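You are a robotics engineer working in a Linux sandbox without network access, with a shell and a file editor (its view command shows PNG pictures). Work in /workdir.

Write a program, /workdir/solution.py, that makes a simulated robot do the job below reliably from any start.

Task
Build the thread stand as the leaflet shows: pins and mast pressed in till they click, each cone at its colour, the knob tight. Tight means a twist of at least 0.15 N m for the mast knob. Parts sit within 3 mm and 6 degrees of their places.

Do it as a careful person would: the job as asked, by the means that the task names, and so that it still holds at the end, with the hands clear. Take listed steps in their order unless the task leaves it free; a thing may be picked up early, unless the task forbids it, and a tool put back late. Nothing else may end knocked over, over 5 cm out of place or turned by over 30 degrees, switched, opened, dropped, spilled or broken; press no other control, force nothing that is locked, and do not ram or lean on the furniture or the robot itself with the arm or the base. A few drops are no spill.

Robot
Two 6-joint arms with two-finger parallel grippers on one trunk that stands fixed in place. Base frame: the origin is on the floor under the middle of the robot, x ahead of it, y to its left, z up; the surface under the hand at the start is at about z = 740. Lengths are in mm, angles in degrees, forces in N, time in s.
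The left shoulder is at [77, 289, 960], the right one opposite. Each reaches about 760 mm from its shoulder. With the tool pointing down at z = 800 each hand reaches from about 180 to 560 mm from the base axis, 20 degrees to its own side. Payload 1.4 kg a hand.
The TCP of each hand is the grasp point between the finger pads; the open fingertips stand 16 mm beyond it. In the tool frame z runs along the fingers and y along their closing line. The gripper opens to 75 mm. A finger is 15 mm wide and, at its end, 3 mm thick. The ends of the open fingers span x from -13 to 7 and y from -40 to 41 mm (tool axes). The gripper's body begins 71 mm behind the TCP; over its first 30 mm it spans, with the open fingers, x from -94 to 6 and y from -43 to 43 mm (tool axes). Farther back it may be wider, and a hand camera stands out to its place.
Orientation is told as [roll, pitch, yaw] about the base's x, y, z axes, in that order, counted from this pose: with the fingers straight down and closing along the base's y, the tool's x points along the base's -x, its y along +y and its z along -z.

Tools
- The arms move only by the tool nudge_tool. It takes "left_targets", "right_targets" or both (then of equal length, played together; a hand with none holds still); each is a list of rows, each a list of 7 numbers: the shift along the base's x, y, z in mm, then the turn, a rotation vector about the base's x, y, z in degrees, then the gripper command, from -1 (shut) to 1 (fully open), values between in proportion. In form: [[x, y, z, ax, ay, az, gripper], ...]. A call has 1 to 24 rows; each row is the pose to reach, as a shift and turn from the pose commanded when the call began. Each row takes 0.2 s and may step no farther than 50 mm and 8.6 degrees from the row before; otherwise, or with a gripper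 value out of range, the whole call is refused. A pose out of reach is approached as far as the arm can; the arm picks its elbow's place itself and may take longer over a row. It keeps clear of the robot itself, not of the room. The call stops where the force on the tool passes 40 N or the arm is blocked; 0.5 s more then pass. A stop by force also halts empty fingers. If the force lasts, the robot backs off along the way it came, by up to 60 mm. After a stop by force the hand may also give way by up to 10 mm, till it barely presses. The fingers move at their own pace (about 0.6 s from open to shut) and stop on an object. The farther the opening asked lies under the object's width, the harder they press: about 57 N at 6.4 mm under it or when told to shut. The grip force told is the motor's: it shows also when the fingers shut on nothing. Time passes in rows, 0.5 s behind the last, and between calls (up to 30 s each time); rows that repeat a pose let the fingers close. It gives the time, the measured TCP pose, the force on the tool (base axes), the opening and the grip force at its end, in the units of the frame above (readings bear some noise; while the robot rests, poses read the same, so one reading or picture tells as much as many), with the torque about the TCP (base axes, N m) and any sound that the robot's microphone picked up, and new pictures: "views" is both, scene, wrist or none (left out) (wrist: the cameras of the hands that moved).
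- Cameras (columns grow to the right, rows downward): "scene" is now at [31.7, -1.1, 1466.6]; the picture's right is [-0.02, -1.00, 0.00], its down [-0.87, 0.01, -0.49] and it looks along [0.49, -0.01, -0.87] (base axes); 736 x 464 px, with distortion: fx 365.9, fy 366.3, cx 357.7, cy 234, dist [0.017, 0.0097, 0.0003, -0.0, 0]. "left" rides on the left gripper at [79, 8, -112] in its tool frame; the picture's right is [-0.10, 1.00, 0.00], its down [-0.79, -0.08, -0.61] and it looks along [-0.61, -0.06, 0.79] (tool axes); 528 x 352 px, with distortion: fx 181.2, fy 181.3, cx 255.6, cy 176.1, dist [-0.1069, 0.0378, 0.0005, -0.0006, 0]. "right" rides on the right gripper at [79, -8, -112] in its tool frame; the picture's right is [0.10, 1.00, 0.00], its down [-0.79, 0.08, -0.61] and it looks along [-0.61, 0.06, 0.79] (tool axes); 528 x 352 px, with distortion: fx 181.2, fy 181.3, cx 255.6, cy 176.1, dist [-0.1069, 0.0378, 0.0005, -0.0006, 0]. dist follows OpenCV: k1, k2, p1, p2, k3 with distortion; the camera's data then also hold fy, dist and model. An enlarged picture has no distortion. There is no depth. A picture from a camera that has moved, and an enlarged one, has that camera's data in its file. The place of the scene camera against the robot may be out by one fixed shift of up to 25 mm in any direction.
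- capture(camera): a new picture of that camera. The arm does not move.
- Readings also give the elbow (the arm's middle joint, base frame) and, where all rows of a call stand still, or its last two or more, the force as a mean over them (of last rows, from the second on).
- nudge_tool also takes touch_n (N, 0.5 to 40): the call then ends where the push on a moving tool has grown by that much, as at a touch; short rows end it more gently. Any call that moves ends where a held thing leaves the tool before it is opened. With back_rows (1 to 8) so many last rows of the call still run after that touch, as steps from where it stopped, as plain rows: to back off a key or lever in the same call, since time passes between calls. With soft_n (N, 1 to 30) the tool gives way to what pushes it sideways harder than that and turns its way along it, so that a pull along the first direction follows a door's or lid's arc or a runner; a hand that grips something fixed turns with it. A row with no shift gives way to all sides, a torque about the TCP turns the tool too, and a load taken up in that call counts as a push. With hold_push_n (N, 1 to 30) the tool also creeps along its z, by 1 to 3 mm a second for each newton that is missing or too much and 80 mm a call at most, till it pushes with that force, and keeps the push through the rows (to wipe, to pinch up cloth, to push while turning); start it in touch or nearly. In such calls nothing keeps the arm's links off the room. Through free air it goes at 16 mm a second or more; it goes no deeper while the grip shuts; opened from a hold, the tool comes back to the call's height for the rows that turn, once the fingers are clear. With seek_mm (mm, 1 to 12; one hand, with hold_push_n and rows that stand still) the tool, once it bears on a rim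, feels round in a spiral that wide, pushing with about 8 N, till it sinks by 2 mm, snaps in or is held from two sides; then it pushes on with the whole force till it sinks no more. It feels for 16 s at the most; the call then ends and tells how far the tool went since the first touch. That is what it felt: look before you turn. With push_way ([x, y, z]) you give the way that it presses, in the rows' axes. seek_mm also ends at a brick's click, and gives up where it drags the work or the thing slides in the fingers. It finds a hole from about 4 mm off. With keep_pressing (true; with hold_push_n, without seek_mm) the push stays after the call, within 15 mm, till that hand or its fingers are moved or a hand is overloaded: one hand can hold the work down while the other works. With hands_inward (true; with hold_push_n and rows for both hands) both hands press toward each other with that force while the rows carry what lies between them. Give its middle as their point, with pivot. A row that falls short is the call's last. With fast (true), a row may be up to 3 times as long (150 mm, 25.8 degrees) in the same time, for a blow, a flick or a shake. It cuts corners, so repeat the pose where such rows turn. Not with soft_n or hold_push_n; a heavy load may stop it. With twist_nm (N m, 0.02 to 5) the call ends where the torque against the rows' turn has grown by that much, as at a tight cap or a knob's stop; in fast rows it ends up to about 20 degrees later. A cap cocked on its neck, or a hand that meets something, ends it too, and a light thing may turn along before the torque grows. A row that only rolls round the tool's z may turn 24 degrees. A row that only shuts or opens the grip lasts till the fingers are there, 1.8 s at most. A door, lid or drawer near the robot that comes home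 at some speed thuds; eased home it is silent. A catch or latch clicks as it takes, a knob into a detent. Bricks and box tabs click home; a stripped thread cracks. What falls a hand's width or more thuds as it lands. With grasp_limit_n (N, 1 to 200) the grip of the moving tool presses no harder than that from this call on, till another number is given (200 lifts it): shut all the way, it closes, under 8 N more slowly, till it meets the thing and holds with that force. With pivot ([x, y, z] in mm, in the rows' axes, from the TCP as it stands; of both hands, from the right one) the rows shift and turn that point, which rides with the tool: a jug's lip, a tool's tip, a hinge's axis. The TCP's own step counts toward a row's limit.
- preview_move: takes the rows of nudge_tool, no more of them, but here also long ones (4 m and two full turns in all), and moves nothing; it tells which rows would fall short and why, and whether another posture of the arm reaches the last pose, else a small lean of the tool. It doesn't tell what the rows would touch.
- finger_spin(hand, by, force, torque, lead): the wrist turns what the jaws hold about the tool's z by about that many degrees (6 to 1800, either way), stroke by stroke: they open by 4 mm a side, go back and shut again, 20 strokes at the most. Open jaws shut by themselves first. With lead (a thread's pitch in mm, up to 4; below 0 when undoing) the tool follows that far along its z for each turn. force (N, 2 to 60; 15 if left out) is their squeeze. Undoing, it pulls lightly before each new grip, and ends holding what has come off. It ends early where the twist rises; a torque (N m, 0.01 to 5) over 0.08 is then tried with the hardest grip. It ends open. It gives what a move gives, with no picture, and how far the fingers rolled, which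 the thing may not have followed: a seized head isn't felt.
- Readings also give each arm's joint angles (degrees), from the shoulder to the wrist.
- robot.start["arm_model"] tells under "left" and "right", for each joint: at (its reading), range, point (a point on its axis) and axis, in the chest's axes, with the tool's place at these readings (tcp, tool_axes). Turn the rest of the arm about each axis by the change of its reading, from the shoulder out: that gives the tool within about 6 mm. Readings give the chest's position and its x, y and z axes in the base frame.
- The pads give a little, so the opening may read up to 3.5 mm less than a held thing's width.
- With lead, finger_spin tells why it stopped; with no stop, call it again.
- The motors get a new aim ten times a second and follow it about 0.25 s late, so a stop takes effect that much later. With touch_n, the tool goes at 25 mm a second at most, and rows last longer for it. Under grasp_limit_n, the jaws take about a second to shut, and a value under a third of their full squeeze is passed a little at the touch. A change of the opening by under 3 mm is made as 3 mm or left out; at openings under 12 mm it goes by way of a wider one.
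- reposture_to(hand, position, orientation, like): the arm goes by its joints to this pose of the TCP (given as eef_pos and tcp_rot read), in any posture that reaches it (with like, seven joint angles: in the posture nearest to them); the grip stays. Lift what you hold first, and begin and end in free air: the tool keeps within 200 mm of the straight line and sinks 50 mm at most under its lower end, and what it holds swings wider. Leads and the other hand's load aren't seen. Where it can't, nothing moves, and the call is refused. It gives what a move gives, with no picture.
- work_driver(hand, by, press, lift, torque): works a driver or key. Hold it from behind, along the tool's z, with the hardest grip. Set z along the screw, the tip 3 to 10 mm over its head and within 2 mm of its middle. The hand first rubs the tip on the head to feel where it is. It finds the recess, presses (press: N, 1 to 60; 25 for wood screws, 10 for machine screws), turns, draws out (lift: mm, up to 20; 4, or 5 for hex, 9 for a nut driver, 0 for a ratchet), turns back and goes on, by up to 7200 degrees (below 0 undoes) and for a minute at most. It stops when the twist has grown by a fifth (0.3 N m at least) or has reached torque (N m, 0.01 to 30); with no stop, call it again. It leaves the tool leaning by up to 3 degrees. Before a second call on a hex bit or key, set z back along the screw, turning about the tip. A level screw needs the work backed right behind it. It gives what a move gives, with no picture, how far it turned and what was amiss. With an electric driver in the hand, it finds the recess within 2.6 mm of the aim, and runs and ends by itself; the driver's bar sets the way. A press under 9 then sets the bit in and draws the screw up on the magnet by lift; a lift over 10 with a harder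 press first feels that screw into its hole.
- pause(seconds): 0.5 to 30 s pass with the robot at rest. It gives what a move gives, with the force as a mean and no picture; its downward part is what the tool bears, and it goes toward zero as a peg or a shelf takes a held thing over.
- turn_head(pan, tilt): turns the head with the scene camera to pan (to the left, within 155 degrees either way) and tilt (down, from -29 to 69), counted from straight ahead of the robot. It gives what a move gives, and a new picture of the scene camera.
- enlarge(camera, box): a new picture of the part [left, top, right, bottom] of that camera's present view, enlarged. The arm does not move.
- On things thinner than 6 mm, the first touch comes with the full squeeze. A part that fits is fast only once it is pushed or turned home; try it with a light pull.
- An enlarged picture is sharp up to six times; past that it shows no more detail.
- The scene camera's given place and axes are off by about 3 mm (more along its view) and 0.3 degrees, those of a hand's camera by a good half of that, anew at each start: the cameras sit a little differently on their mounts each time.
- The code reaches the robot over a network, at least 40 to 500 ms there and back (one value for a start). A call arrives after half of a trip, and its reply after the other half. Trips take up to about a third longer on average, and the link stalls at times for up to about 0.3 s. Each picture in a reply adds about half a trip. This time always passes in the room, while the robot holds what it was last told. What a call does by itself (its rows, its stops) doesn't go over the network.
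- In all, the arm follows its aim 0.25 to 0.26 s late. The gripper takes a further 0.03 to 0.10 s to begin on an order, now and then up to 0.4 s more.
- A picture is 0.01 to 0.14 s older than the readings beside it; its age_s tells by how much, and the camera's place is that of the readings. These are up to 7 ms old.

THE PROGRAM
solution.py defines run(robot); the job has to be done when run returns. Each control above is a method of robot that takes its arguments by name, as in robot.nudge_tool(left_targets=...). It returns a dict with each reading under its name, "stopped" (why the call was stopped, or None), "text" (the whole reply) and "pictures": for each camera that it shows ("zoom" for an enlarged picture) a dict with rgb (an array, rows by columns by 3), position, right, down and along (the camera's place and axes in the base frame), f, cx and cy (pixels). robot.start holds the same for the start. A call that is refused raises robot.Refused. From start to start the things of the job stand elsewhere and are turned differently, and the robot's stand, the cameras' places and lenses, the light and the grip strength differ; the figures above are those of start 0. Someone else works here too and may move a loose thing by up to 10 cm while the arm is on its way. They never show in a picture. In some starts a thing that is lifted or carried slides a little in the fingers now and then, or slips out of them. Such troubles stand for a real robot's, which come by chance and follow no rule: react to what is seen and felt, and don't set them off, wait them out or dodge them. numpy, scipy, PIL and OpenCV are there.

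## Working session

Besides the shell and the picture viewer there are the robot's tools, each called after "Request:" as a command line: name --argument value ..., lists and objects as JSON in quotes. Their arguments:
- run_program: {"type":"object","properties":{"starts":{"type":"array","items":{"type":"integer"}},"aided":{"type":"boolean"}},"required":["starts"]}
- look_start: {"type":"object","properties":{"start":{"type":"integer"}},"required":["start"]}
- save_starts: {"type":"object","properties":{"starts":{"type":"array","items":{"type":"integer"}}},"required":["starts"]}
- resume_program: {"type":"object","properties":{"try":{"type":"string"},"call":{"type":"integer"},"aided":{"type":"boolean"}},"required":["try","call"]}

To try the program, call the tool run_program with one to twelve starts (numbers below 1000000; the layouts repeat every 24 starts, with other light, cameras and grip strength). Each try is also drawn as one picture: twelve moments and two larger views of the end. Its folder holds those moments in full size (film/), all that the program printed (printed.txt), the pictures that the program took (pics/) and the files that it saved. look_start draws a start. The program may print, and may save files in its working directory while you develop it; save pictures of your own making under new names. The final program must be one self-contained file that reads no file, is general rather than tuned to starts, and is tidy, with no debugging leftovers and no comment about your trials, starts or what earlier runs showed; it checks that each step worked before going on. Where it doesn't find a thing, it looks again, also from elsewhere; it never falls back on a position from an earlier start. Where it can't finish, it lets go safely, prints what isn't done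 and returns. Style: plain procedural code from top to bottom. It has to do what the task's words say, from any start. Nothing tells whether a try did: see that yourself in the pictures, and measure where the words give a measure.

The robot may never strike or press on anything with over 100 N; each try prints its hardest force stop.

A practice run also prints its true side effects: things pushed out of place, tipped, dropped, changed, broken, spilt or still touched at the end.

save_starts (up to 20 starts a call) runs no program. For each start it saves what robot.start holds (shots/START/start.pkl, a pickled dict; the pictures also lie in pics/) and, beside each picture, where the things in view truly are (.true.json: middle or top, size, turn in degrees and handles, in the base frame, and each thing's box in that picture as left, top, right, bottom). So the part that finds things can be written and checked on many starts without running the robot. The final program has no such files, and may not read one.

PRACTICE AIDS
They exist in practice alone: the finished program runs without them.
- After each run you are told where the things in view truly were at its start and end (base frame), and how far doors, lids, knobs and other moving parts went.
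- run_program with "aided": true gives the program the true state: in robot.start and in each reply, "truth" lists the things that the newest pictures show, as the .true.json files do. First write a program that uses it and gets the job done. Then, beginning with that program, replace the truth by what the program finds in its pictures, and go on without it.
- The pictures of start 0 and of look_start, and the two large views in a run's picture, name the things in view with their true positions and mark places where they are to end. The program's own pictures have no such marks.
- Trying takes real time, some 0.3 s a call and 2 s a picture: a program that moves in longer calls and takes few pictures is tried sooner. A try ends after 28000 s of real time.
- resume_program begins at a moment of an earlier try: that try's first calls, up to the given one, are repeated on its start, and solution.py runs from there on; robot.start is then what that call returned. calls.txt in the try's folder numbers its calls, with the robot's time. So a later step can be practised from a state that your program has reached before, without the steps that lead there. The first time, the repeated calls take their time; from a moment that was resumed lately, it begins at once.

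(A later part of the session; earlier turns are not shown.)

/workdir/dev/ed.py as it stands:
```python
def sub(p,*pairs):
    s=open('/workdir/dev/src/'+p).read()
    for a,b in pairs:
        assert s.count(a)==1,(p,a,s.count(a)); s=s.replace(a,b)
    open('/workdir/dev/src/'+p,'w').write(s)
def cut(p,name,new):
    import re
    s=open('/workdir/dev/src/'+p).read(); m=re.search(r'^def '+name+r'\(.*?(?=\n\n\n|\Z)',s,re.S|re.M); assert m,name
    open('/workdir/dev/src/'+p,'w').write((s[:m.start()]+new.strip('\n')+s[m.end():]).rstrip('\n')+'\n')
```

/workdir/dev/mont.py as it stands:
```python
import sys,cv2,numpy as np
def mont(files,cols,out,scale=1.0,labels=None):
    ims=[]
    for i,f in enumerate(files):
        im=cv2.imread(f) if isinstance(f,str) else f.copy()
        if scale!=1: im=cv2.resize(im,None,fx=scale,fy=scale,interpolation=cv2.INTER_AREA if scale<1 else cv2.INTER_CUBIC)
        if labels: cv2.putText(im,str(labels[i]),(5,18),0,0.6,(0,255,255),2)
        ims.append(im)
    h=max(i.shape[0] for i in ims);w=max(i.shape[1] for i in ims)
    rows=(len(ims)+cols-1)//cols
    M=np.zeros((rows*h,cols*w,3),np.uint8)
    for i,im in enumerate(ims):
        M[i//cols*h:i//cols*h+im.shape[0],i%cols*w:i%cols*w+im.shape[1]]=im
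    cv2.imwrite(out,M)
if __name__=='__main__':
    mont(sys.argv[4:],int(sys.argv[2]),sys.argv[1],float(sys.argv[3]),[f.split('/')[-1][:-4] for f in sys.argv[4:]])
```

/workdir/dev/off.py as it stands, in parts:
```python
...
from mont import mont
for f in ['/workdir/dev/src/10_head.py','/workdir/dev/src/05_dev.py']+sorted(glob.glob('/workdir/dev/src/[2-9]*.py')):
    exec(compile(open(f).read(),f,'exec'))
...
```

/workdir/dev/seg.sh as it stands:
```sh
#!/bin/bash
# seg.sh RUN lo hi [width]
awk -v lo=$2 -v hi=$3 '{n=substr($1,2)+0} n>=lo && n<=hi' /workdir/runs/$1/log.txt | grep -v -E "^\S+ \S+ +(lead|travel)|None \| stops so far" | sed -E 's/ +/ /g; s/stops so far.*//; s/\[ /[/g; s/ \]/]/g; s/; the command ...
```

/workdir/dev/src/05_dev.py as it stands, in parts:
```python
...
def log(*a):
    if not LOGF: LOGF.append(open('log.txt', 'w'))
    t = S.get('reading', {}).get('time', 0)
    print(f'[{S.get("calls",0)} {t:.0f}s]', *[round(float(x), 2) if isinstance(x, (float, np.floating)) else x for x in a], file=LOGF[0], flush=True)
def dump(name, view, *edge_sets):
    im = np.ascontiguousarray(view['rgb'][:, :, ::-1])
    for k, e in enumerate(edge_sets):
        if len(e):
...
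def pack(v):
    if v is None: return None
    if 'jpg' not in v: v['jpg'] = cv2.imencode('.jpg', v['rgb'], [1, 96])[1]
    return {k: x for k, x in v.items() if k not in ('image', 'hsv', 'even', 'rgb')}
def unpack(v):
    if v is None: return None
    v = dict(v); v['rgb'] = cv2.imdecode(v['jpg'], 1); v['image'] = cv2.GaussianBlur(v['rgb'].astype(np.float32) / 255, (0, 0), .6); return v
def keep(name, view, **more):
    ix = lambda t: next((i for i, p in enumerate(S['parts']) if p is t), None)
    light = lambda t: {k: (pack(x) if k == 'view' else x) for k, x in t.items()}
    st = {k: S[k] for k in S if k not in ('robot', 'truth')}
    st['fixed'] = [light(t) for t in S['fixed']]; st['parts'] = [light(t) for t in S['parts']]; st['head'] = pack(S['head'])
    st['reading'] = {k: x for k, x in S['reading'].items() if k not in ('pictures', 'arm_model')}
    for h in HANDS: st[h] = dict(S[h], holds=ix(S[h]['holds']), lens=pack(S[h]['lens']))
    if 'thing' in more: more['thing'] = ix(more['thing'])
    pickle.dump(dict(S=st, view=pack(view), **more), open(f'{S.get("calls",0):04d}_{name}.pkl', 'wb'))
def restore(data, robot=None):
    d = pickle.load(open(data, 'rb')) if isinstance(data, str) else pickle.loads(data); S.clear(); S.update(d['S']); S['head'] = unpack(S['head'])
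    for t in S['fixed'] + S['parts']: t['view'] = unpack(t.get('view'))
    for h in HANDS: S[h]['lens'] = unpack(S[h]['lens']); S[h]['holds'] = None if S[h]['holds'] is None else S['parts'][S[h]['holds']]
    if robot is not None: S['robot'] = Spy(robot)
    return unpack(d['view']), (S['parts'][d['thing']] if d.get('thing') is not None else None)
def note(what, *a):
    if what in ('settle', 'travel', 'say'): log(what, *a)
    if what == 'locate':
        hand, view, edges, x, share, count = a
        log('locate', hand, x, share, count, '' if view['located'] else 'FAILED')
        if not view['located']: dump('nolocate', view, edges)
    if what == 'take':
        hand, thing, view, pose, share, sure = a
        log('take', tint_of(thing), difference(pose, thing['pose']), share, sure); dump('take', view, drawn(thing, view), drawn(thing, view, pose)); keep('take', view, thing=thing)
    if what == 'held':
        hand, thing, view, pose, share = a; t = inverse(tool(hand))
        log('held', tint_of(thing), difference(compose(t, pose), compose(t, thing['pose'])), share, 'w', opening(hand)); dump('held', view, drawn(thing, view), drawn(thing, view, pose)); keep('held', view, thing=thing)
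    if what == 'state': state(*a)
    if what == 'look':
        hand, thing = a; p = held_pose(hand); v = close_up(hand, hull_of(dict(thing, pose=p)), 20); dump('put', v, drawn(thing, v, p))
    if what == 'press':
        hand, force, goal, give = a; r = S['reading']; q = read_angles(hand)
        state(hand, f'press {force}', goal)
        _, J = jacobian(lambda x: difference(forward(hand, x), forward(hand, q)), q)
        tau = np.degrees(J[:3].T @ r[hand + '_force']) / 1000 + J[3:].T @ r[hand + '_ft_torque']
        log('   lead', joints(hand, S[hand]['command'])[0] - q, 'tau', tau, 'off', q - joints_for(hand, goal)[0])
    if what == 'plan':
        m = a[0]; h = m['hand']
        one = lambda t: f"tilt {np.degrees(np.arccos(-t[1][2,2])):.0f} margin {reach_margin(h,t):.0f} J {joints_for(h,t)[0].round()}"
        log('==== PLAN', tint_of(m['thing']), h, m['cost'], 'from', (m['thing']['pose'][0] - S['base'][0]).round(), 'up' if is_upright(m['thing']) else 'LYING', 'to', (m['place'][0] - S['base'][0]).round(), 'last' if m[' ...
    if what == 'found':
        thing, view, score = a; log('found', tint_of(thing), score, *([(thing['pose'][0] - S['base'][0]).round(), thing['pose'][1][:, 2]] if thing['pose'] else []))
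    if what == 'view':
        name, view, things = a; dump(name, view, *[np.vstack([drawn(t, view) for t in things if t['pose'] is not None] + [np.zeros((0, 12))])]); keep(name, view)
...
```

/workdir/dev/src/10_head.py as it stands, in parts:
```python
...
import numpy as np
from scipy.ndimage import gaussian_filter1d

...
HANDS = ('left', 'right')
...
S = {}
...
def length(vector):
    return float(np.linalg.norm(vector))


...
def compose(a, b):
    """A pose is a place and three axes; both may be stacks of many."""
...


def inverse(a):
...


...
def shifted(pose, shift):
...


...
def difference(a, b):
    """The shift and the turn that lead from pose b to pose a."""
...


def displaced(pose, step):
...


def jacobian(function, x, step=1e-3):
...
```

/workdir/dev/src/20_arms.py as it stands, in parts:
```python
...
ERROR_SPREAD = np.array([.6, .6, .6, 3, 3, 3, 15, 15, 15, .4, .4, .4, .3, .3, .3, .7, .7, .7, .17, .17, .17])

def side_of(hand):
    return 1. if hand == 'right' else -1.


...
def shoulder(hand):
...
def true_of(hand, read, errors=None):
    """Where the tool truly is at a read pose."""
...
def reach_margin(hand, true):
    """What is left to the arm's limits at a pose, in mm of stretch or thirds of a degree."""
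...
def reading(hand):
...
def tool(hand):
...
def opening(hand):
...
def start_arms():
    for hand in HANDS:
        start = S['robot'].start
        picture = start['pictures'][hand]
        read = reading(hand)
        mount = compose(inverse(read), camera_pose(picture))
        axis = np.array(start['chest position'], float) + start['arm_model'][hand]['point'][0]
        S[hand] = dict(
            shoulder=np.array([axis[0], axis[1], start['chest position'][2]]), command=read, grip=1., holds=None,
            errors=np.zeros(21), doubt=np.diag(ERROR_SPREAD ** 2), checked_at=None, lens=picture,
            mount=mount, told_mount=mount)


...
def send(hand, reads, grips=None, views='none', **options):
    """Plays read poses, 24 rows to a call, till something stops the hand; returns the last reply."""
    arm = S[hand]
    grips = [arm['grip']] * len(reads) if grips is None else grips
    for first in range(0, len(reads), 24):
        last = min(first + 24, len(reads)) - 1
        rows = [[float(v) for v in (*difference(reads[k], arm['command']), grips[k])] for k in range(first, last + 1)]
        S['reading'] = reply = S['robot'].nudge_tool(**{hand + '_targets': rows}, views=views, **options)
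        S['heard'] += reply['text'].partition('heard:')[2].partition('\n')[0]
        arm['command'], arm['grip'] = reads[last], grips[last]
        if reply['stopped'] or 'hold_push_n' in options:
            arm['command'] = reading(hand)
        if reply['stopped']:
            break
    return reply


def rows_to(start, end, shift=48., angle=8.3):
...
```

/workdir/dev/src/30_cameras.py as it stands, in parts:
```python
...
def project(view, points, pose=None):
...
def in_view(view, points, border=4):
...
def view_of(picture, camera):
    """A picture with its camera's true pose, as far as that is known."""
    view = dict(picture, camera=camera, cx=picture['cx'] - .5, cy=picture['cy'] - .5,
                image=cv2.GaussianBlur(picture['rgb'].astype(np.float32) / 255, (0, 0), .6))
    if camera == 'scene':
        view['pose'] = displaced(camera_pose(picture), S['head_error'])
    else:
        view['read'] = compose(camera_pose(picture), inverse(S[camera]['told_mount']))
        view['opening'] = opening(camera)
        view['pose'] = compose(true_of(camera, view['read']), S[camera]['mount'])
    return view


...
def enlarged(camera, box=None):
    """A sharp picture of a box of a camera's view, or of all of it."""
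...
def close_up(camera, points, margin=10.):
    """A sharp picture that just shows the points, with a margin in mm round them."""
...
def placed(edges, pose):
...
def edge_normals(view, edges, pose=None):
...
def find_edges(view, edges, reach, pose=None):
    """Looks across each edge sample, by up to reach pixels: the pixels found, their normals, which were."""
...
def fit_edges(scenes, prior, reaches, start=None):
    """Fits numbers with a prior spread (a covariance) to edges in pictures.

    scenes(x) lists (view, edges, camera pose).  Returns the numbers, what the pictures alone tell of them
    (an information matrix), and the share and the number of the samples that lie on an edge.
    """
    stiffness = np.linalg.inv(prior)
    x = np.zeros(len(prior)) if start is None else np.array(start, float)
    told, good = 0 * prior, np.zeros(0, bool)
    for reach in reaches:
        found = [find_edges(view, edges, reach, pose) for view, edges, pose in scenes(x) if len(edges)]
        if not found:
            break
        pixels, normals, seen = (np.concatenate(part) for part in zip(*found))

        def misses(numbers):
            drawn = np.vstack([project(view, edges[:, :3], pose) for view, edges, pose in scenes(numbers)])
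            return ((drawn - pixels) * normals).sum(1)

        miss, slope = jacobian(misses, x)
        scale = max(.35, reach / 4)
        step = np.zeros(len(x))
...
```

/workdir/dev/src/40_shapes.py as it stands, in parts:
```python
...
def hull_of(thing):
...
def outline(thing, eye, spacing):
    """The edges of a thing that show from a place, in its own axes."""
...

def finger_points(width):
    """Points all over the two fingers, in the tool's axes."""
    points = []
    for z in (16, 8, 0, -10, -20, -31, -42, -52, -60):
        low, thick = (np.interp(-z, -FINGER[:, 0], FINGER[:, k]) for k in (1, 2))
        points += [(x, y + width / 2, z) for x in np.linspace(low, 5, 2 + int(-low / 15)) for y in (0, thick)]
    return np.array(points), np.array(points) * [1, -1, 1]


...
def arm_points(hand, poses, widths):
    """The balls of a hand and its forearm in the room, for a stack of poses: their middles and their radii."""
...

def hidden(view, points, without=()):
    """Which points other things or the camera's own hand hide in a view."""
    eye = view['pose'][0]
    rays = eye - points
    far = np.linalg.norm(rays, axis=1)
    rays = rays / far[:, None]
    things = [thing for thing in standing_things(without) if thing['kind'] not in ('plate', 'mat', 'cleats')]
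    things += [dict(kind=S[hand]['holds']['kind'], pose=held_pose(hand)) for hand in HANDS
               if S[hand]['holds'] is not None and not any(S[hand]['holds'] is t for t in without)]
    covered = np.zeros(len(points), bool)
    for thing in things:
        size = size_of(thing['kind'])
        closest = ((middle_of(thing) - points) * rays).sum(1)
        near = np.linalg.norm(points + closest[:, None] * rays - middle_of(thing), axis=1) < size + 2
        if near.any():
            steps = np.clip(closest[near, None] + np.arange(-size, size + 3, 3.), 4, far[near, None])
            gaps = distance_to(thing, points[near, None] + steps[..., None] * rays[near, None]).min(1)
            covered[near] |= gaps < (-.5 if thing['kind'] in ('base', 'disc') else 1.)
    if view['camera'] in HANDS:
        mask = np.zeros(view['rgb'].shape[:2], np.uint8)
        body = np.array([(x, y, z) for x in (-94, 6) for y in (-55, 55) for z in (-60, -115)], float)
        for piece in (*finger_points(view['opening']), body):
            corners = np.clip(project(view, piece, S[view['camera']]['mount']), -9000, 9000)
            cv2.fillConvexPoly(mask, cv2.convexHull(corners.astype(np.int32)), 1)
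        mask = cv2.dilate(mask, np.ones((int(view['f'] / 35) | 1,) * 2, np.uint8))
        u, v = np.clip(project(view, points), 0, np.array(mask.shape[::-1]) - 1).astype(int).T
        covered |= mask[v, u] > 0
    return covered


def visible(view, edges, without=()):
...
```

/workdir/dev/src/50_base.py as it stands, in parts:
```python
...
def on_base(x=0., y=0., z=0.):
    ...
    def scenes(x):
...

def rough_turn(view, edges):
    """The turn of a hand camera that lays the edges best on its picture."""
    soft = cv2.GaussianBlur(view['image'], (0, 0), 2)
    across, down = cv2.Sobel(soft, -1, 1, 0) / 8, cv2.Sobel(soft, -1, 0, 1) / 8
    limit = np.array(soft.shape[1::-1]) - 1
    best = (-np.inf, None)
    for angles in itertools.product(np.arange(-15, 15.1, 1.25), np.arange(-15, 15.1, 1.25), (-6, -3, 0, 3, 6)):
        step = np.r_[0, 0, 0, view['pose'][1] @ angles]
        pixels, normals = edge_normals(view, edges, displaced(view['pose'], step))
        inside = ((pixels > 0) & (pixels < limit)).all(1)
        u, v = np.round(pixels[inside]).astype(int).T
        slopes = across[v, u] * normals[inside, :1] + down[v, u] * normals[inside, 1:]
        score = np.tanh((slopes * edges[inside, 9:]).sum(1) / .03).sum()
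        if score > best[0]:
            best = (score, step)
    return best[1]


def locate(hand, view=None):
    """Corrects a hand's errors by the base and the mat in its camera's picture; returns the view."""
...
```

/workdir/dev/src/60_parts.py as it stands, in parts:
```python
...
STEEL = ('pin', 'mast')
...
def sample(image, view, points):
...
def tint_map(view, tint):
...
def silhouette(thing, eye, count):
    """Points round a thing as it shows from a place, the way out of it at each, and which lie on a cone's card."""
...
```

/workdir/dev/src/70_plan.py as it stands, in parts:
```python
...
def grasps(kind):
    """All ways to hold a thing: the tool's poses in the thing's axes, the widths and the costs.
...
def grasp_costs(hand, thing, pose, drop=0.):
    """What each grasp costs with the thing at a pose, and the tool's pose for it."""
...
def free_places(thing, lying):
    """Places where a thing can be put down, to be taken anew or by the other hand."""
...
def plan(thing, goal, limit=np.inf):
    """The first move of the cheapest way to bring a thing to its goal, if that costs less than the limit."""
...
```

View /workdir/dev/a.png

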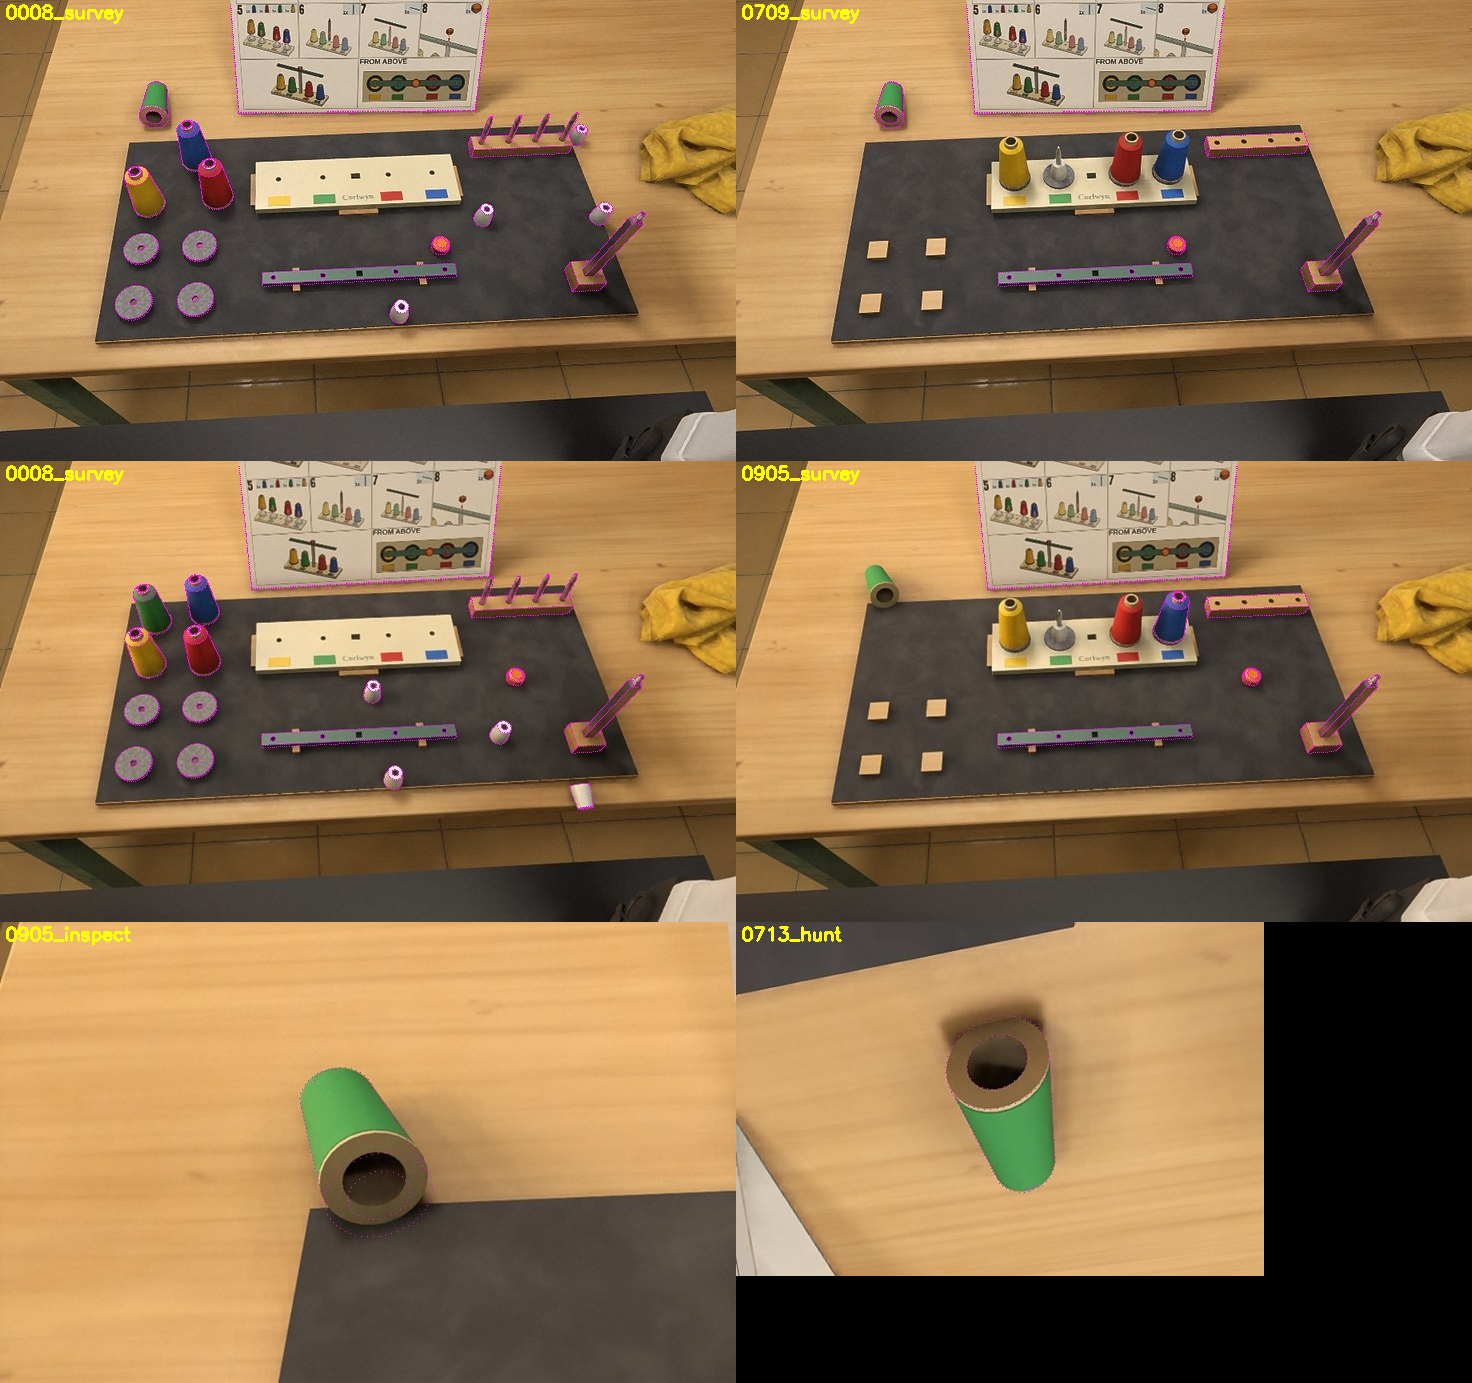

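```bash
cd /workdir/dev; cat > h2.py <<'E'
from off import *
v,_=restore('/workdir/runs/020_start19/0709_survey.pkl')
t=[p for p in S['parts'] if p.get('colour')=='green'][0]
print(t['pose'],t['score'],S['base'][0],S['left']['errors'][:9],shoulder('left'))
goal=on_base(0,52,4.8)
for h in HANDS:
    c,tools=grasp_costs(h,t,t['pose']); g,_=grasp_costs(h,t,goal)
    print(h,'take',np.isfinite(c).sum(),c.min(),'give',np.isfinite(g).sum(),g.min(),'both',np.isfinite(c+g).sum())
    for k in np.argsort(c)[:40]:
        if np.isfinite(c[k]):
            p=tools[0][k],tools[1][k]; print('  ',k,c[k].round(1),'tilt',np.degrees(np.arccos(-p[1][2,2])).round(),'m',reach_margin(h,p).round(),grasps('cone')[0][0][k].round(),np.degrees(np.arccos(-grasps('cone')[0][1][k][2,2])).round())
print(len(free_places(t,False)),len(free_places(t,True)))
print(plan(t,goal))
E
python3 h2.py; cat p1.py | head -40
```

```text
(array([698. , 245.5, 763.6]), array([[-0.1, -0. ,  1. ],
       [-0. ,  1. ,  0. ],
       [-1. ,  0. , -0.1]])) 1.0 [552.1 -90.6 769. ] [ 0.2  0.3  0.1 -2.3 -0.3  2.9  1.8  3.4  2.7] [ 60.1 299.9 960.1]
left take 0 inf give 78 1.2570713596134144 both 0
right take 0 inf give 118 0.5404469338544181 both 0
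4 24
None
from off import *
import json,time
def world(n):
    load_start(n); T={}
    for c in ('scene','left','right'):
        for t in json.load(open(f'/workdir/shots/{n}/pics/000_{c}.true.json'))['things']: T[(t['name'],tuple(t['centre']))]=t
    b=[t for t in T.values() if 'bar' in t['name']][0]['centre']; S['base']=(np.array([b[0]+170,b[1]-10,769.]),EYE3); S['labels']=('yellow','green','red','blue')
    S['fixed']=[dict(kind='mat',pose=on_base(-70,0,TABLE-DECK)),dict(kind='cleats',pose=on_base(-9.5,0,MAT-DECK)),dict(kind='base',pose=on_base(-9.5,0,MAT-DECK)),
      dict(kind='plate',pose=(np.array([2,0,743.]),EYE3)),dict(kind='rack',pose=on_base(55,-280,-18)),dict(kind='block',pose=on_base(-190,-310,-18)),dict(kind='leaflet',pose=(on_base(140,0,-29)[0],turn([0,30,0])))]
    P=[dict(kind='pin',pose=on_base(55,-212.5-45*k,-18)) for k in range(4)]+[dict(kind='mast',pose=on_base(-190,-310,-18)),dict(kind='bar',pose=on_base(-170,10,-10))]
    P+=[dict(kind='disc',pose=on_base(x,y,-10)) for x in(-195,-110) for y in(240,325)]
    for t in T.values():
        k=t['name'].split()[-1]
        if k in('cone','holder'):
            c=np.array(t['centre']); p=dict(kind=k)
            if k=='cone': p['colour']=t['name'].split()[0]
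            if t['tilt']>30:
                yaw=(t['yaw']+90 if k=='holder' else heading(c-S['base'][0]-[60,325,0])*.5)
                p['pose']=resting_pose(k,about_z(yaw)@turn(RESTS[k][1]),np.r_[c[:2],TABLE])
            else: p['pose']=(np.r_[c[:2],t['foot_top_z'][0]],EYE3)
            P.append(p)
    P.append(dict(kind='knob',pose=on_base(-110,-185,-18)))
    S['parts']=P
def desc(m):
    def one(t):
        a=joints_for(m['hand'],t)[0]; return f"t{np.degrees(np.arccos(-t[1][2,2])):.0f}m{reach_margin(m['hand'],t):.0f}"
    return f"{m['hand'][0].upper()}{m['cost']:.0f}({one(m['take'])}>{one(m['give'])}{'' if m['last'] else ' via' if m['place'][1][2,2]>.9 else ' LAY'})"
if __name__=='__main__':
  for n in map(int,sys.argv[1:]):
    world(n); t0=time.time(); print('==',n,S['base'][0])
    for kind,z,ys in (('pin',-12,PIN_HOLES),('disc',0,PIN_HOLES[::-1]),('holder',4.8,PIN_HOLES),('cone',4.8,PIN_HOLES[::-1]),('mast',-12,(0,)),('bar',148.3,(0,)),('knob',162,(0,))):
        ys=list(ys); o=[]; cnt=0
        while ys and cnt<14:
            cnt+=1; best=None
            for rank,y in enumerate(ys if kind=='cone' else ys[:1]):
                for p in sorted(S['parts'],key=lambda p:not is_upright(p)):
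                    if p['kind']==kind and not p.get('done') and (kind!='cone' or p['colour']==S['labels'][PIN_HOLES.index(y)]):
                        m=plan(p,on_base(0,y,z),best['rank']-1.5*rank if best else np.inf)
                        if m: best=dict(m,y=y,rank=m['cost']+1.5*rank)
            if not best: o.append('FAIL'); y=ys.pop(0); continue
```

```bash
cd /workdir/dev; cat > h3.py <<'E'
from off import *
v,_=restore('/workdir/runs/020_start37/0846_inspect.pkl')
t=[p for p in S['parts'] if p['kind']=='knob'][0]
m=tint_map(v,'knob'); rim,out,card=silhouette(t,v['pose'][0],24)
print(S['grey']); print(sample(v['hsv'],v,rim-1.6*out).round(2).T*[[1],[100],[100]]); print((sample(v['image'],v,rim-1.6*out)*255).round().T)
im=np.hstack([v['rgb'][:,:,::-1],np.repeat((m*255).astype(np.uint8)[...,None],3,2)]); cv2.imwrite('a.png',im)
E
python3 h3.py; cat d5.py | head -40
```

```text
{'scene': array([0.3, 0.3, 0.3], dtype=float32), 'left': array([0.3, 0.3, 0.3], dtype=float32), 'right': array([0.3, 0.3, 0.3], dtype=float32)}
[[29.  29.4 30.3 28.6 29.3 29.1 30.  28.9 24.3 23.6 24.9 23.5 26.3 25.1 25.2 25.3 25.  24.9 26.2 30.5 29.3 29.2 27.6 28.2]
 [68.  66.  68.  71.  74.  73.  64.  66.  83.  83.  84.  90.  88.  88.  84.  84.  85.  82.  85.  63.  68.  70.  74.  73. ]
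 [80.  81.  80.  80.  81.  80.  82.  81.  53.  55.  55.  53.  56.  56.  59.  57.  54.  52.  53.  82.  81.  78.  82.  78. ]]
[[247. 251. 247. 249. 251. 248. 252. 249. 164. 171. 172. 164. 173. 175. 183. 178. 167. 162. 165. 254. 252. 243. 252. 242.]
 [155. 162. 159. 151. 152. 151. 166. 159.  81.  83.  84.  72.  85.  83.  91.  88.  82.  82.  84. 169. 160. 151. 147. 144.]
 [ 78.  85.  79.  71.  66.  67.  90.  83.  28.  29.  27.  16.  21.  21.  29.  28.  26.  29.  25.  92.  81.  72.  65.  64.]]
from off import *
import time
ims=[]
def desc(p,T,sc):
    k=p['kind']
    if not sc: return f'{tint_of(p)[:3]} LOST'
    m=middle_of(p); t,c=min(T,key=lambda e:length(e[1]-m)); tl=round(np.degrees(np.arccos(p['pose'][1][2,2])))
    if k=='pin': c=min([on_base(55,-212.5-45*j,23)[0] for j in range(4)],key=lambda c:length(c-m)); t=dict(name='pin',tilt=0)
    if k=='mast': c=on_base(-190,-310,70.2)[0]; t=dict(name='mast',tilt=0)
    return f"{tint_of(p)[:3]} {sc:.2f} "+(f"e{length(m-c):.0f}"+(' TILT' if abs(tl-t['tilt'])>5 else '') if k in t['name'] else f't{tl}')
for n in map(int,sys.argv[1:]):
    d=over(n); V=d['over']
    S['fixed']+=[dict(kind=k,pose=None) for k in FIXTURES]
    S['parts']=[dict(kind='cone',colour=c,pose=None) for c in COLOURS]+[dict(kind=k,pose=None) for k in ['knob','bar']+['disc']*4+['mast']+['pin']*4+['holder']*4]
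    T=[(t,from_truth(t['centre'])[0]) for t in d['truth']]; E=[]; o=[]; t0=time.time()
    for p in S['fixed'][3:]+S['parts']:
        k=p['kind']
        sc=search(d['whole'] if k=='leaflet' else V,p,(STANDING,) if k in STEEL else None,PEDESTAL if k in('disc','bar') else 0)
        o.append(desc(p,T,sc))
    print(n,round(time.time()-t0),'s;',', '.join(o)); o=[]
    for t,v in d['close']:
        if isinstance(t,dict):
            k=t['name'].split()[-1]; ps=[p for p in S['parts'] if p['kind']==k and tint_of(p) in t['name']]
            p=min(ps,key=lambda p:length(middle_of(p)-from_truth(t['centre'])[0]) if p['pose'] else 30)
        else: p=[p for p in S['parts'] if p['kind']==t.rstrip('s')][0]; k=p['kind']
        sc=search(v,p,(STANDING,) if k in STEEL else None); o.append(desc(p,T,sc))
        if sc and (k=='knob' or sc<.8): e=placed(outline(p,v['pose'][0],3),p['pose']); ims.append(draw(v,e,box=e[:,:3]))
    print('    close:',', '.join(o))
mont(ims,7,'a.png',.4)
```

View /workdir/dev/a.png

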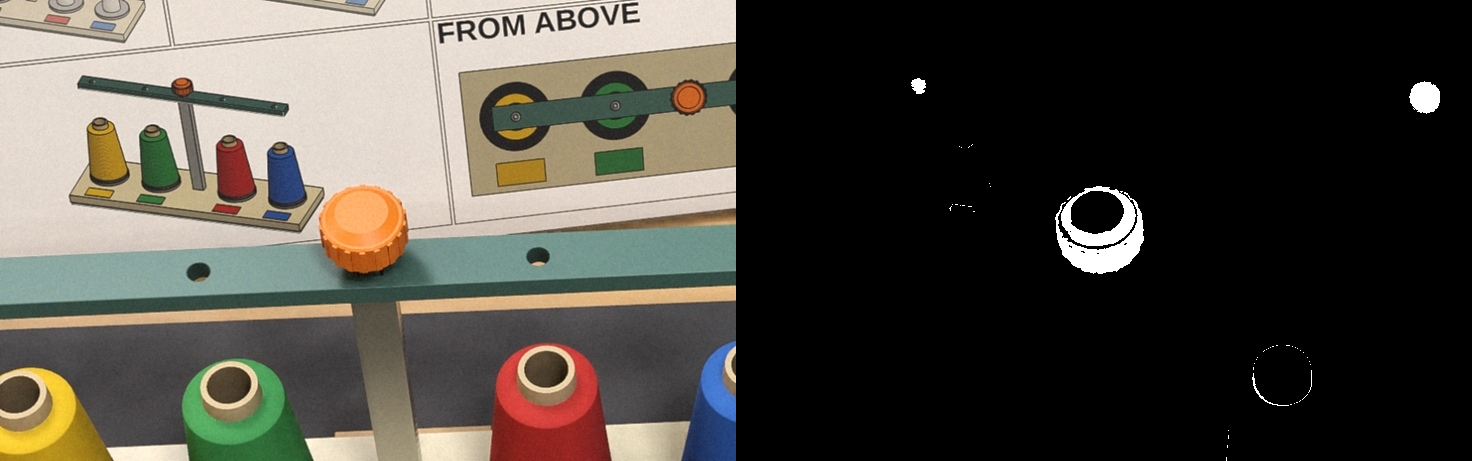

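```bash
cd /workdir/dev; ./seg.sh 020_start20 41 70 150; ./seg.sh 020_start7 56 72 150 | grep -E "locate|held|PLAN"; python3 mont.py a.png 3 1 ../runs/020_start20/0052_nolocate.jpg ../runs/020_start20/0055_nolocate.jpg ../runs/020_start20/0309_nolocate.jpg ../runs/020_start20/0335_nolocate.jpg ../runs/020_start7/0068_nolocate.jpg ../runs/020_start20/0394_nolocate.jpg
```

```text
[41 57s] say inspect pin 0.94 0.96 [-0.2 -0.7 0.5 0.2 0.3 0.]
[41 57s] ==== PLAN pin 7.06 from [56. -213. -18.] up to [-1. 122. -12.] last grip [-3.2 0. 60.5] tilt 30 margin 101 J [0. 43. 88. 24. 91. 2.] > tilt 3
[43 63s] locate [0.8 -0.6 0.4 0.2 -0.2 -0.] 1.0 99 
[44 63s] take pin [-0. 0.2 -0.2 0.1 0.1 -0.] 0.93 0
[45 64s] settle 1 [0. -0.3 0.] 0.97 [-0.3 -0.4 -0.1]
[47 68s] settle 1 [0.4 0.7 0.] 0.37 [-0.3 -0.3 0.]
[48 69s] shut miss [-0.3 -1.3 -0.2 0.1 0.3 -0.] F [0.5, -0.3, -0.2] w 7.0 g 59.1
[52 75s] locate [0.9 -0. -1.8 -0.3 0. 0.] 0.3 39 FAILED
[53 75s] held pin [-2.4 0.3 0.9 -0.3 -1.7 0.2] 0.87 w 7.0
[55 77s] locate [-1.3 -0.2 -1.4 -0.1 0.2 0.] 0.16 22 FAILED
[56 77s] held pin [-0.6 -0.3 0.7 0.3 -0.8 -0.2] 0.96 w 7.0
[57 78s] settle 1 [0.5 -0.1 0.] -0.74 [-0. 0.8 0.1]
[58 78s] stopped in row 4: TOUCH| 
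[58 79s] say dip [-1.9 -1.2 -2.9] [-1.4, -1.6, 2.8]
[59 79s] stopped in row 3: it sank and bears again, or is held from two sides| the tool went since the first touch: [2.0, 2.3, -8.2]
[59 84s] sought miss [3.2 3.5 6.3 0.2 -1.2 -0.1] F [-1.0, -0.6, 4.8] w 7.0 g 59.5
[60 85s] entered miss [1.8 2.9 6. 0.9 -2.1 -0.2] F [2.6, 0.9, 5.8] w 7.0 g 59.4
[61 86s] press 2 miss [3.1 2.3 5. 0.2 -1.1 -0.3] F [-4.4, -2.0, 7.3] w 7.0 g 58.9
[62 86s] None | heard: snap
[62 88s] press 8 miss [3.3 1.4 1.7 0.1 -0.9 -0.3] F [0.5, 0.0, 8.9] w 7.0 g 59.3
[62 88s] press 14 miss [3.3 1.4 1.7 0.1 -0.9 -0.3] F [0.5, 0.0, 8.9] w 7.0 g 59.3
[63 89s] press eased miss [3.4 1.8 1.9 0.2 -1.1 -0.3] F [0.4, 1.7, 8.9] w 7.0 g 58.7
[70 99s] say inspect pin 0.97 0.94 [0.5 -0. 0.5 -1.1 0.4 0.]
[70 99s] say DONE pin [0.5 -0. 0.5]
[70 99s] ==== PLAN pin 6.92 from [56. -302. -17.] up to [-0. 52. -12.] last grip [-3.2 -0. 60.5] tilt 30 margin 92 J [-11. 44. 85. 26. 85. -8.] > tilt
[56 81s] locate [-0.9 -0.3 -1.7 -0.4 0. 0.2] 1.0 101 
[57 81s] held pin [-1.5 -0.4 0.2 0.1 -1.2 -0.1] 0.9 w 6.9
[59 83s] locate [-0.2 -0.1 -0.4 -0.2 0. 0.] 1.0 110 
[60 83s] held pin [0.7 -0.6 0.3 -0. 0.3 0.] 0.84 w 6.9
[68 109s] locate [-0. -0. -0.1 -0. 0. -0.] 0.02 2 FAILED
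[69 109s] held pin [0.7 0.6 -1.5 -0. 1. 0.1] 1.0 w 6.9
```

View /workdir/dev/a.png

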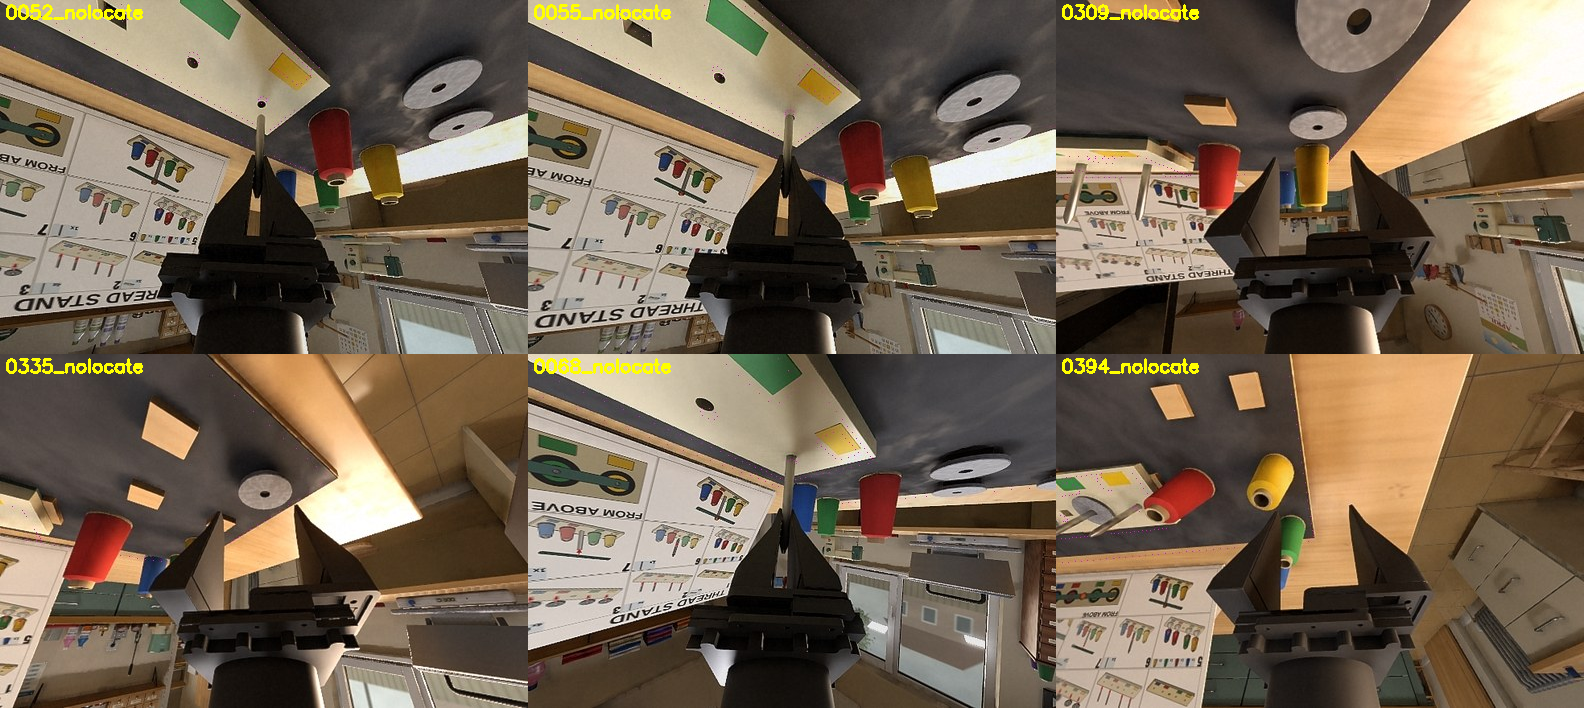

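```bash
cd /workdir/dev; cp -r src src_020; cat ed.py; cat > e1.py <<'E'
from ed import *
sub('10_head.py',("from scipy.ndimage import gaussian_filter1d","from scipy.linalg import block_diag\nfrom scipy.ndimage import gaussian_filter1d"))
sub('20_arms.py',("""        if reply['stopped'] or 'hold_push_n' in options:
            arm['command'] = reading(hand)
        if reply['stopped']:
            break
""","""        if reply['stopped']:
            arm['command'] = reading(hand)
            arm['lost'] = arm['lost'] or 'left the tool' in reply['stopped']
            break
"""),("grip=1., holds=None,\n            errors=","grip=1., holds=None,\n            lost=False, errors="))
sub('30_cameras.py',("""        view['opening'] = opening(camera)
        view['pose'] = compose(true_of(camera, view['read']), S[camera]['mount'])
""","""        view['pose'] = compose(true_of(camera, view['read']), S[camera]['mount'])
    view['blocked'] = hand_mask(view)
"""),
("""        found = [find_edges(view, edges, reach, pose) for view, edges, pose in scenes(x) if len(edges)]
        if not found:
            break
""","""        shown = [scene for scene in scenes(x) if len(scene[1])]
        if not shown:
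            break
        sizes = [view['f'] / np.linalg.norm(edges[:, :3] - pose[0], axis=1).min() for view, edges, pose in shown]
        found = [find_edges(view, edges, max(1.5, reach * size / max(sizes)), pose)
                 for (view, edges, pose), size in zip(shown, sizes)]
"""),
("scenes(x) lists (view, edges, camera pose).  Returns the numbers, what the pictures alone tell of them\n    (an information matrix), and the share and the number of the samples that lie on an edge.",
 "scenes(x) lists (view, edges, camera pose); the reaches are pixels of the sharpest view.  Returns the numbers,\n    what the pictures alone tell of them (an information matrix), and the share and the number of the samples\n    that lie on an edge."))
sub('40_shapes.py',("""def hidden(view, points, without=()):
    \"\"\"Which points other things or the camera's own hand hide in a view.\"\"\"
""","""def hand_mask(view):
    \"\"\"Marks the pixels that a hand covers: the camera's own, or for the head camera one that holds a thing.\"\"\"
    mask = np.zeros(view['rgb'].shape[:2], np.uint8)
    for hand in HANDS:
        own = view['camera'] == hand
        if own or (view['camera'] == 'scene' and S[hand]['holds'] is not None):
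            eye = S[hand]['mount'] if own else compose(inverse(tool(hand)), view['pose'])
            boxes = [list(itertools.product(*box)) for box in HAND_BOXES[:1 if own else 3]]
            for piece in (*finger_points(opening(hand)), *boxes):
                corners = np.clip(project(view, piece, eye), -9000, 9000)
                cv2.fillConvexPoly(mask, cv2.convexHull(corners.astype(np.int32)), 1)
            mask = cv2.dilate(mask, np.ones((int(4 * view['f'] / length(eye[0])) | 1,) * 2, np.uint8))
    return mask


def hidden(view, points, without=()):
    \"\"\"Which points other things or a hand hide in a view.\"\"\"
"""),
("""    if view['camera'] in HANDS:
        mask = np.zeros(view['rgb'].shape[:2], np.uint8)
        body = np.array([(x, y, z) for x in (-94, 6) for y in (-55, 55) for z in (-60, -115)], float)
        for piece in (*finger_points(view['opening']), body):
            corners = np.clip(project(view, piece, S[view['camera']]['mount']), -9000, 9000)
            cv2.fillConvexPoly(mask, cv2.convexHull(corners.astype(np.int32)), 1)
        mask = cv2.dilate(mask, np.ones((int(view['f'] / 35) | 1,) * 2, np.uint8))
        u, v = np.clip(project(view, points), 0, np.array(mask.shape[::-1]) - 1).astype(int).T
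        covered |= mask[v, u] > 0
    return covered
""","""    u, v = np.clip(project(view, points), 0, np.array(view['blocked'].shape[::-1]) - 1).astype(int).T
    return covered | (view['blocked'][v, u] > 0)
"""),
("""

def finger_points(width):""","""
# Boxes round the gripper's body, the wrist and the hand's camera: from and to along the tool's x, y and z.
HAND_BOXES = (((-94, 6), (-55, 55), (-115, -60)), ((-90, 2), (-48, 48), (-240, -115)),
              ((0, 105), (-32, 32), (-145, -90)))


def finger_points(width):"""),
("""def hand_mask(view):""","""def bulk(hand, poses):
    \"\"\"The balls of a hand, its forearm and its load, for a stack of poses: their middles and their radii.\"\"\"
    points, radii = arm_points(hand, poses, max(opening(hand), 37.5 * (S[hand]['grip'] + 1)))
    held = S[hand]['holds']
    if held is None:
        return points, radii
    load = hull_of(dict(held, pose=held['in_hand'])) @ np.swapaxes(poses[1], 1, 2) + poses[0][:, None]
    return np.concatenate([points, load], 1), np.r_[radii, np.zeros(load.shape[1])]


def hand_mask(view):"""))
cut('50_base.py','rough_turn','''def rough_turn(view, edges, limit):
    """The turn of a hand camera, by up to limit, that lays the edges best on its picture."""
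    soft = cv2.GaussianBlur(view['image'], (0, 0), 2)
    across, down = cv2.Sobel(soft, -1, 1, 0) / 8, cv2.Sobel(soft, -1, 0, 1) / 8
    corner = np.array(soft.shape[1::-1]) - 1
    swings = np.linspace(-limit, limit, 7 + 2 * int(.6 * limit))
    best = (-np.inf, None)
    for angles in itertools.product(swings, swings, np.linspace(-.4, .4, 5) * limit):
        step = np.r_[0, 0, 0, view['pose'][1] @ angles]
        pixels, normals = edge_normals(view, edges, displaced(view['pose'], step))
        inside = ((pixels > 0) & (pixels < corner)).all(1)
        u, v = np.round(pixels[inside]).astype(int).T
        slopes = across[v, u] * normals[inside, :1] + down[v, u] * normals[inside, 1:]
        score = np.tanh((slopes * edges[inside, 9:]).sum(1) / .03).sum()
        if score > best[0]:
            best = (score, step)
    return best[1]


def marks_in(view):
    """The edges of the mat, the base and the steel parts that are fast in it, as far as a view shows them."""
    marks = [S['marks'][visible(view, S['marks'])]]
    for thing in S['parts']:
        if thing['kind'] in STEEL and thing.get('done'):
            edges = placed(outline(thing, view['pose'][0], 4.), thing['pose'])
            marks.append(edges[visible(view, edges, [thing])])
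    return np.vstack(marks)


def fit_camera(view, pose, prior):
    """Fits the pose of a hand camera to the marks; returns its step, the information on it and the share that fits."""
    spread, start, reaches, needed = np.sqrt(np.trace(prior[3:, 3:])), np.zeros(6), (4, 2.5, 1.5), 25
    view['pose'] = pose
    if spread > 1:
        rough = S['marks'][in_view(view, S['marks'][:, :3])][::2] if spread > 3 else marks_in(view)
        start = rough_turn(view, rough, min(3 * spread, 15))
        reaches, needed = (10, 8, 6, 4, 3, 2, 1.5), 120 if spread > 3 else 40
    view['pose'] = displaced(pose, start)
    edges = marks_in(view)
    step, told, share, count = fit_edges(lambda x: [(view, edges, displaced(pose, x))], prior, reaches, start)
    note('locate', view, edges, spread, step, share, count)  #DEV
    return step, told, share * (count >= needed)
''')
cut('50_base.py','locate','''def locate(hand, loaded=False):
    """Corrects a hand's errors by the marks in its camera's picture; returns the view.

    Where the marks are not near where they should be, or under a load, it allows for the arm's slack.
    """
    arm = S[hand]
    view = enlarged(hand)
    if arm['checked_at'] is not None:
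        gone = difference(view['read'], arm['checked_at'])
        keep = np.r_[np.ones(15), np.full(6, .9 * np.exp(-length(gone[:3]) / 120 - length(gone[3:]) / 25))]
        arm['errors'] = arm['errors'] * keep
        arm['doubt'] = arm['doubt'] * np.outer(keep, keep) + np.diag((1 - keep ** 2) * ERROR_SPREAD ** 2)
    arm['checked_at'] = view['read']
    pose = compose(true_of(hand, view['read']), arm['mount'])
    _, slope = jacobian(lambda e: difference(compose(true_of(hand, view['read'], e), arm['mount']), pose),
                        arm['errors'], .01)
    errors, best = arm['errors'], .5
    for doubt in (arm['doubt'], arm['doubt'] + np.diag(SLACK ** 2))[loaded:]:
        prior = slope @ doubt @ slope.T
        step, told, share = fit_camera(view, pose, prior)
        if share > best + .05:
            best, gain = share, doubt @ slope.T @ np.linalg.inv(prior)
            arm['errors'] = errors + gain @ step
            arm['doubt'] = doubt - gain @ (prior - np.linalg.inv(np.linalg.inv(prior) + told)) @ gain.T
        if share > .85:
            break
    view.update(pose=compose(true_of(hand, view['read']), arm['mount']), located=best > .5)
    note('located', view)  #DEV
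    return view


def head_view(points, margin):
    """A close-up of the head camera, lined up with the marks of the base in it."""
    view = close_up('scene', points, margin)
    edges = S['marks'][visible(view, S['marks'])]
    shift, _, share, count = fit_edges(lambda x: [(view, edges, shifted(view['pose'], x))], np.diag([.5, .5, .01]), (4, 2.5, 1.5))
    note('say', 'head', shift, share, count)  #DEV
    view['pose'] = shifted(view['pose'], shift * (share > .6))
    return view
''')
sub('20_arms.py',("""

def side_of(hand):""","""
# What play in the joints or a load can add to that remainder.
SLACK = np.r_[np.zeros(15), 3, 3, 3, .8, .8, .8]


def side_of(hand):"""))
sub('05_dev.py',("""        hand, view, edges, x, share, count = a
        log('locate', hand, x, share, count, '' if view['located'] else 'FAILED')
        if not view['located']: dump('nolocate', view, edges)
""","""        view, edges, spread, x, share, count = a
        log('locate', view['camera'], 'WIDE' if spread > 1 else '', x, share, count)
    if what == 'located' and not a[0]['located']: log('locate FAILED'); dump('nolocate', a[0], marks_in(a[0]))
"""),
("""    return {k: x for k, x in v.items() if k not in ('image', 'hsv', 'even', 'rgb')}""","""    if 'blocked' in v and 'png' not in v: v['png'] = cv2.imencode('.png', v['blocked'])[1]
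    return {k: x for k, x in v.items() if k not in ('image', 'hsv', 'even', 'rgb', 'blocked')}"""),
("""(0, 0), .6); return v
def keep""","""(0, 0), .6)
    v['blocked'] = cv2.imdecode(v['png'], 0) if 'png' in v else hand_mask(v) if v.get('camera') in HANDS and not isinstance(S[v['camera']]['holds'], int) else np.zeros(v['rgb'].shape[:2], np.uint8)
    return v
def keep"""),
("""    if 'thing' in more: more['thing'] = ix(more['thing'])
""","""    if 'thing' in more: more['thing'] = ix(more['thing'])
    if 'second' in more: more['second'] = pack(more['second'])
"""),
("""    if robot is not None: S['robot']""","""    S['second'] = unpack(d.get('second'))
    if robot is not None: S['robot']"""),
("if k not in ('robot', 'truth')}","if k not in ('robot', 'truth', 'second')}"))
E
python3 e1.py
```

```text
def sub(p,*pairs):
    s=open('/workdir/dev/src/'+p).read()
    for a,b in pairs:
        assert s.count(a)==1,(p,a,s.count(a)); s=s.replace(a,b)
    open('/workdir/dev/src/'+p,'w').write(s)
def cut(p,name,new):
    import re
    s=open('/workdir/dev/src/'+p).read(); m=re.search(r'^def '+name+r'\(.*?(?=\n\n\n|\Z)',s,re.S|re.M); assert m,name
    open('/workdir/dev/src/'+p,'w').write((s[:m.start()]+new.strip('\n')+s[m.end():]).rstrip('\n')+'\n')
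```

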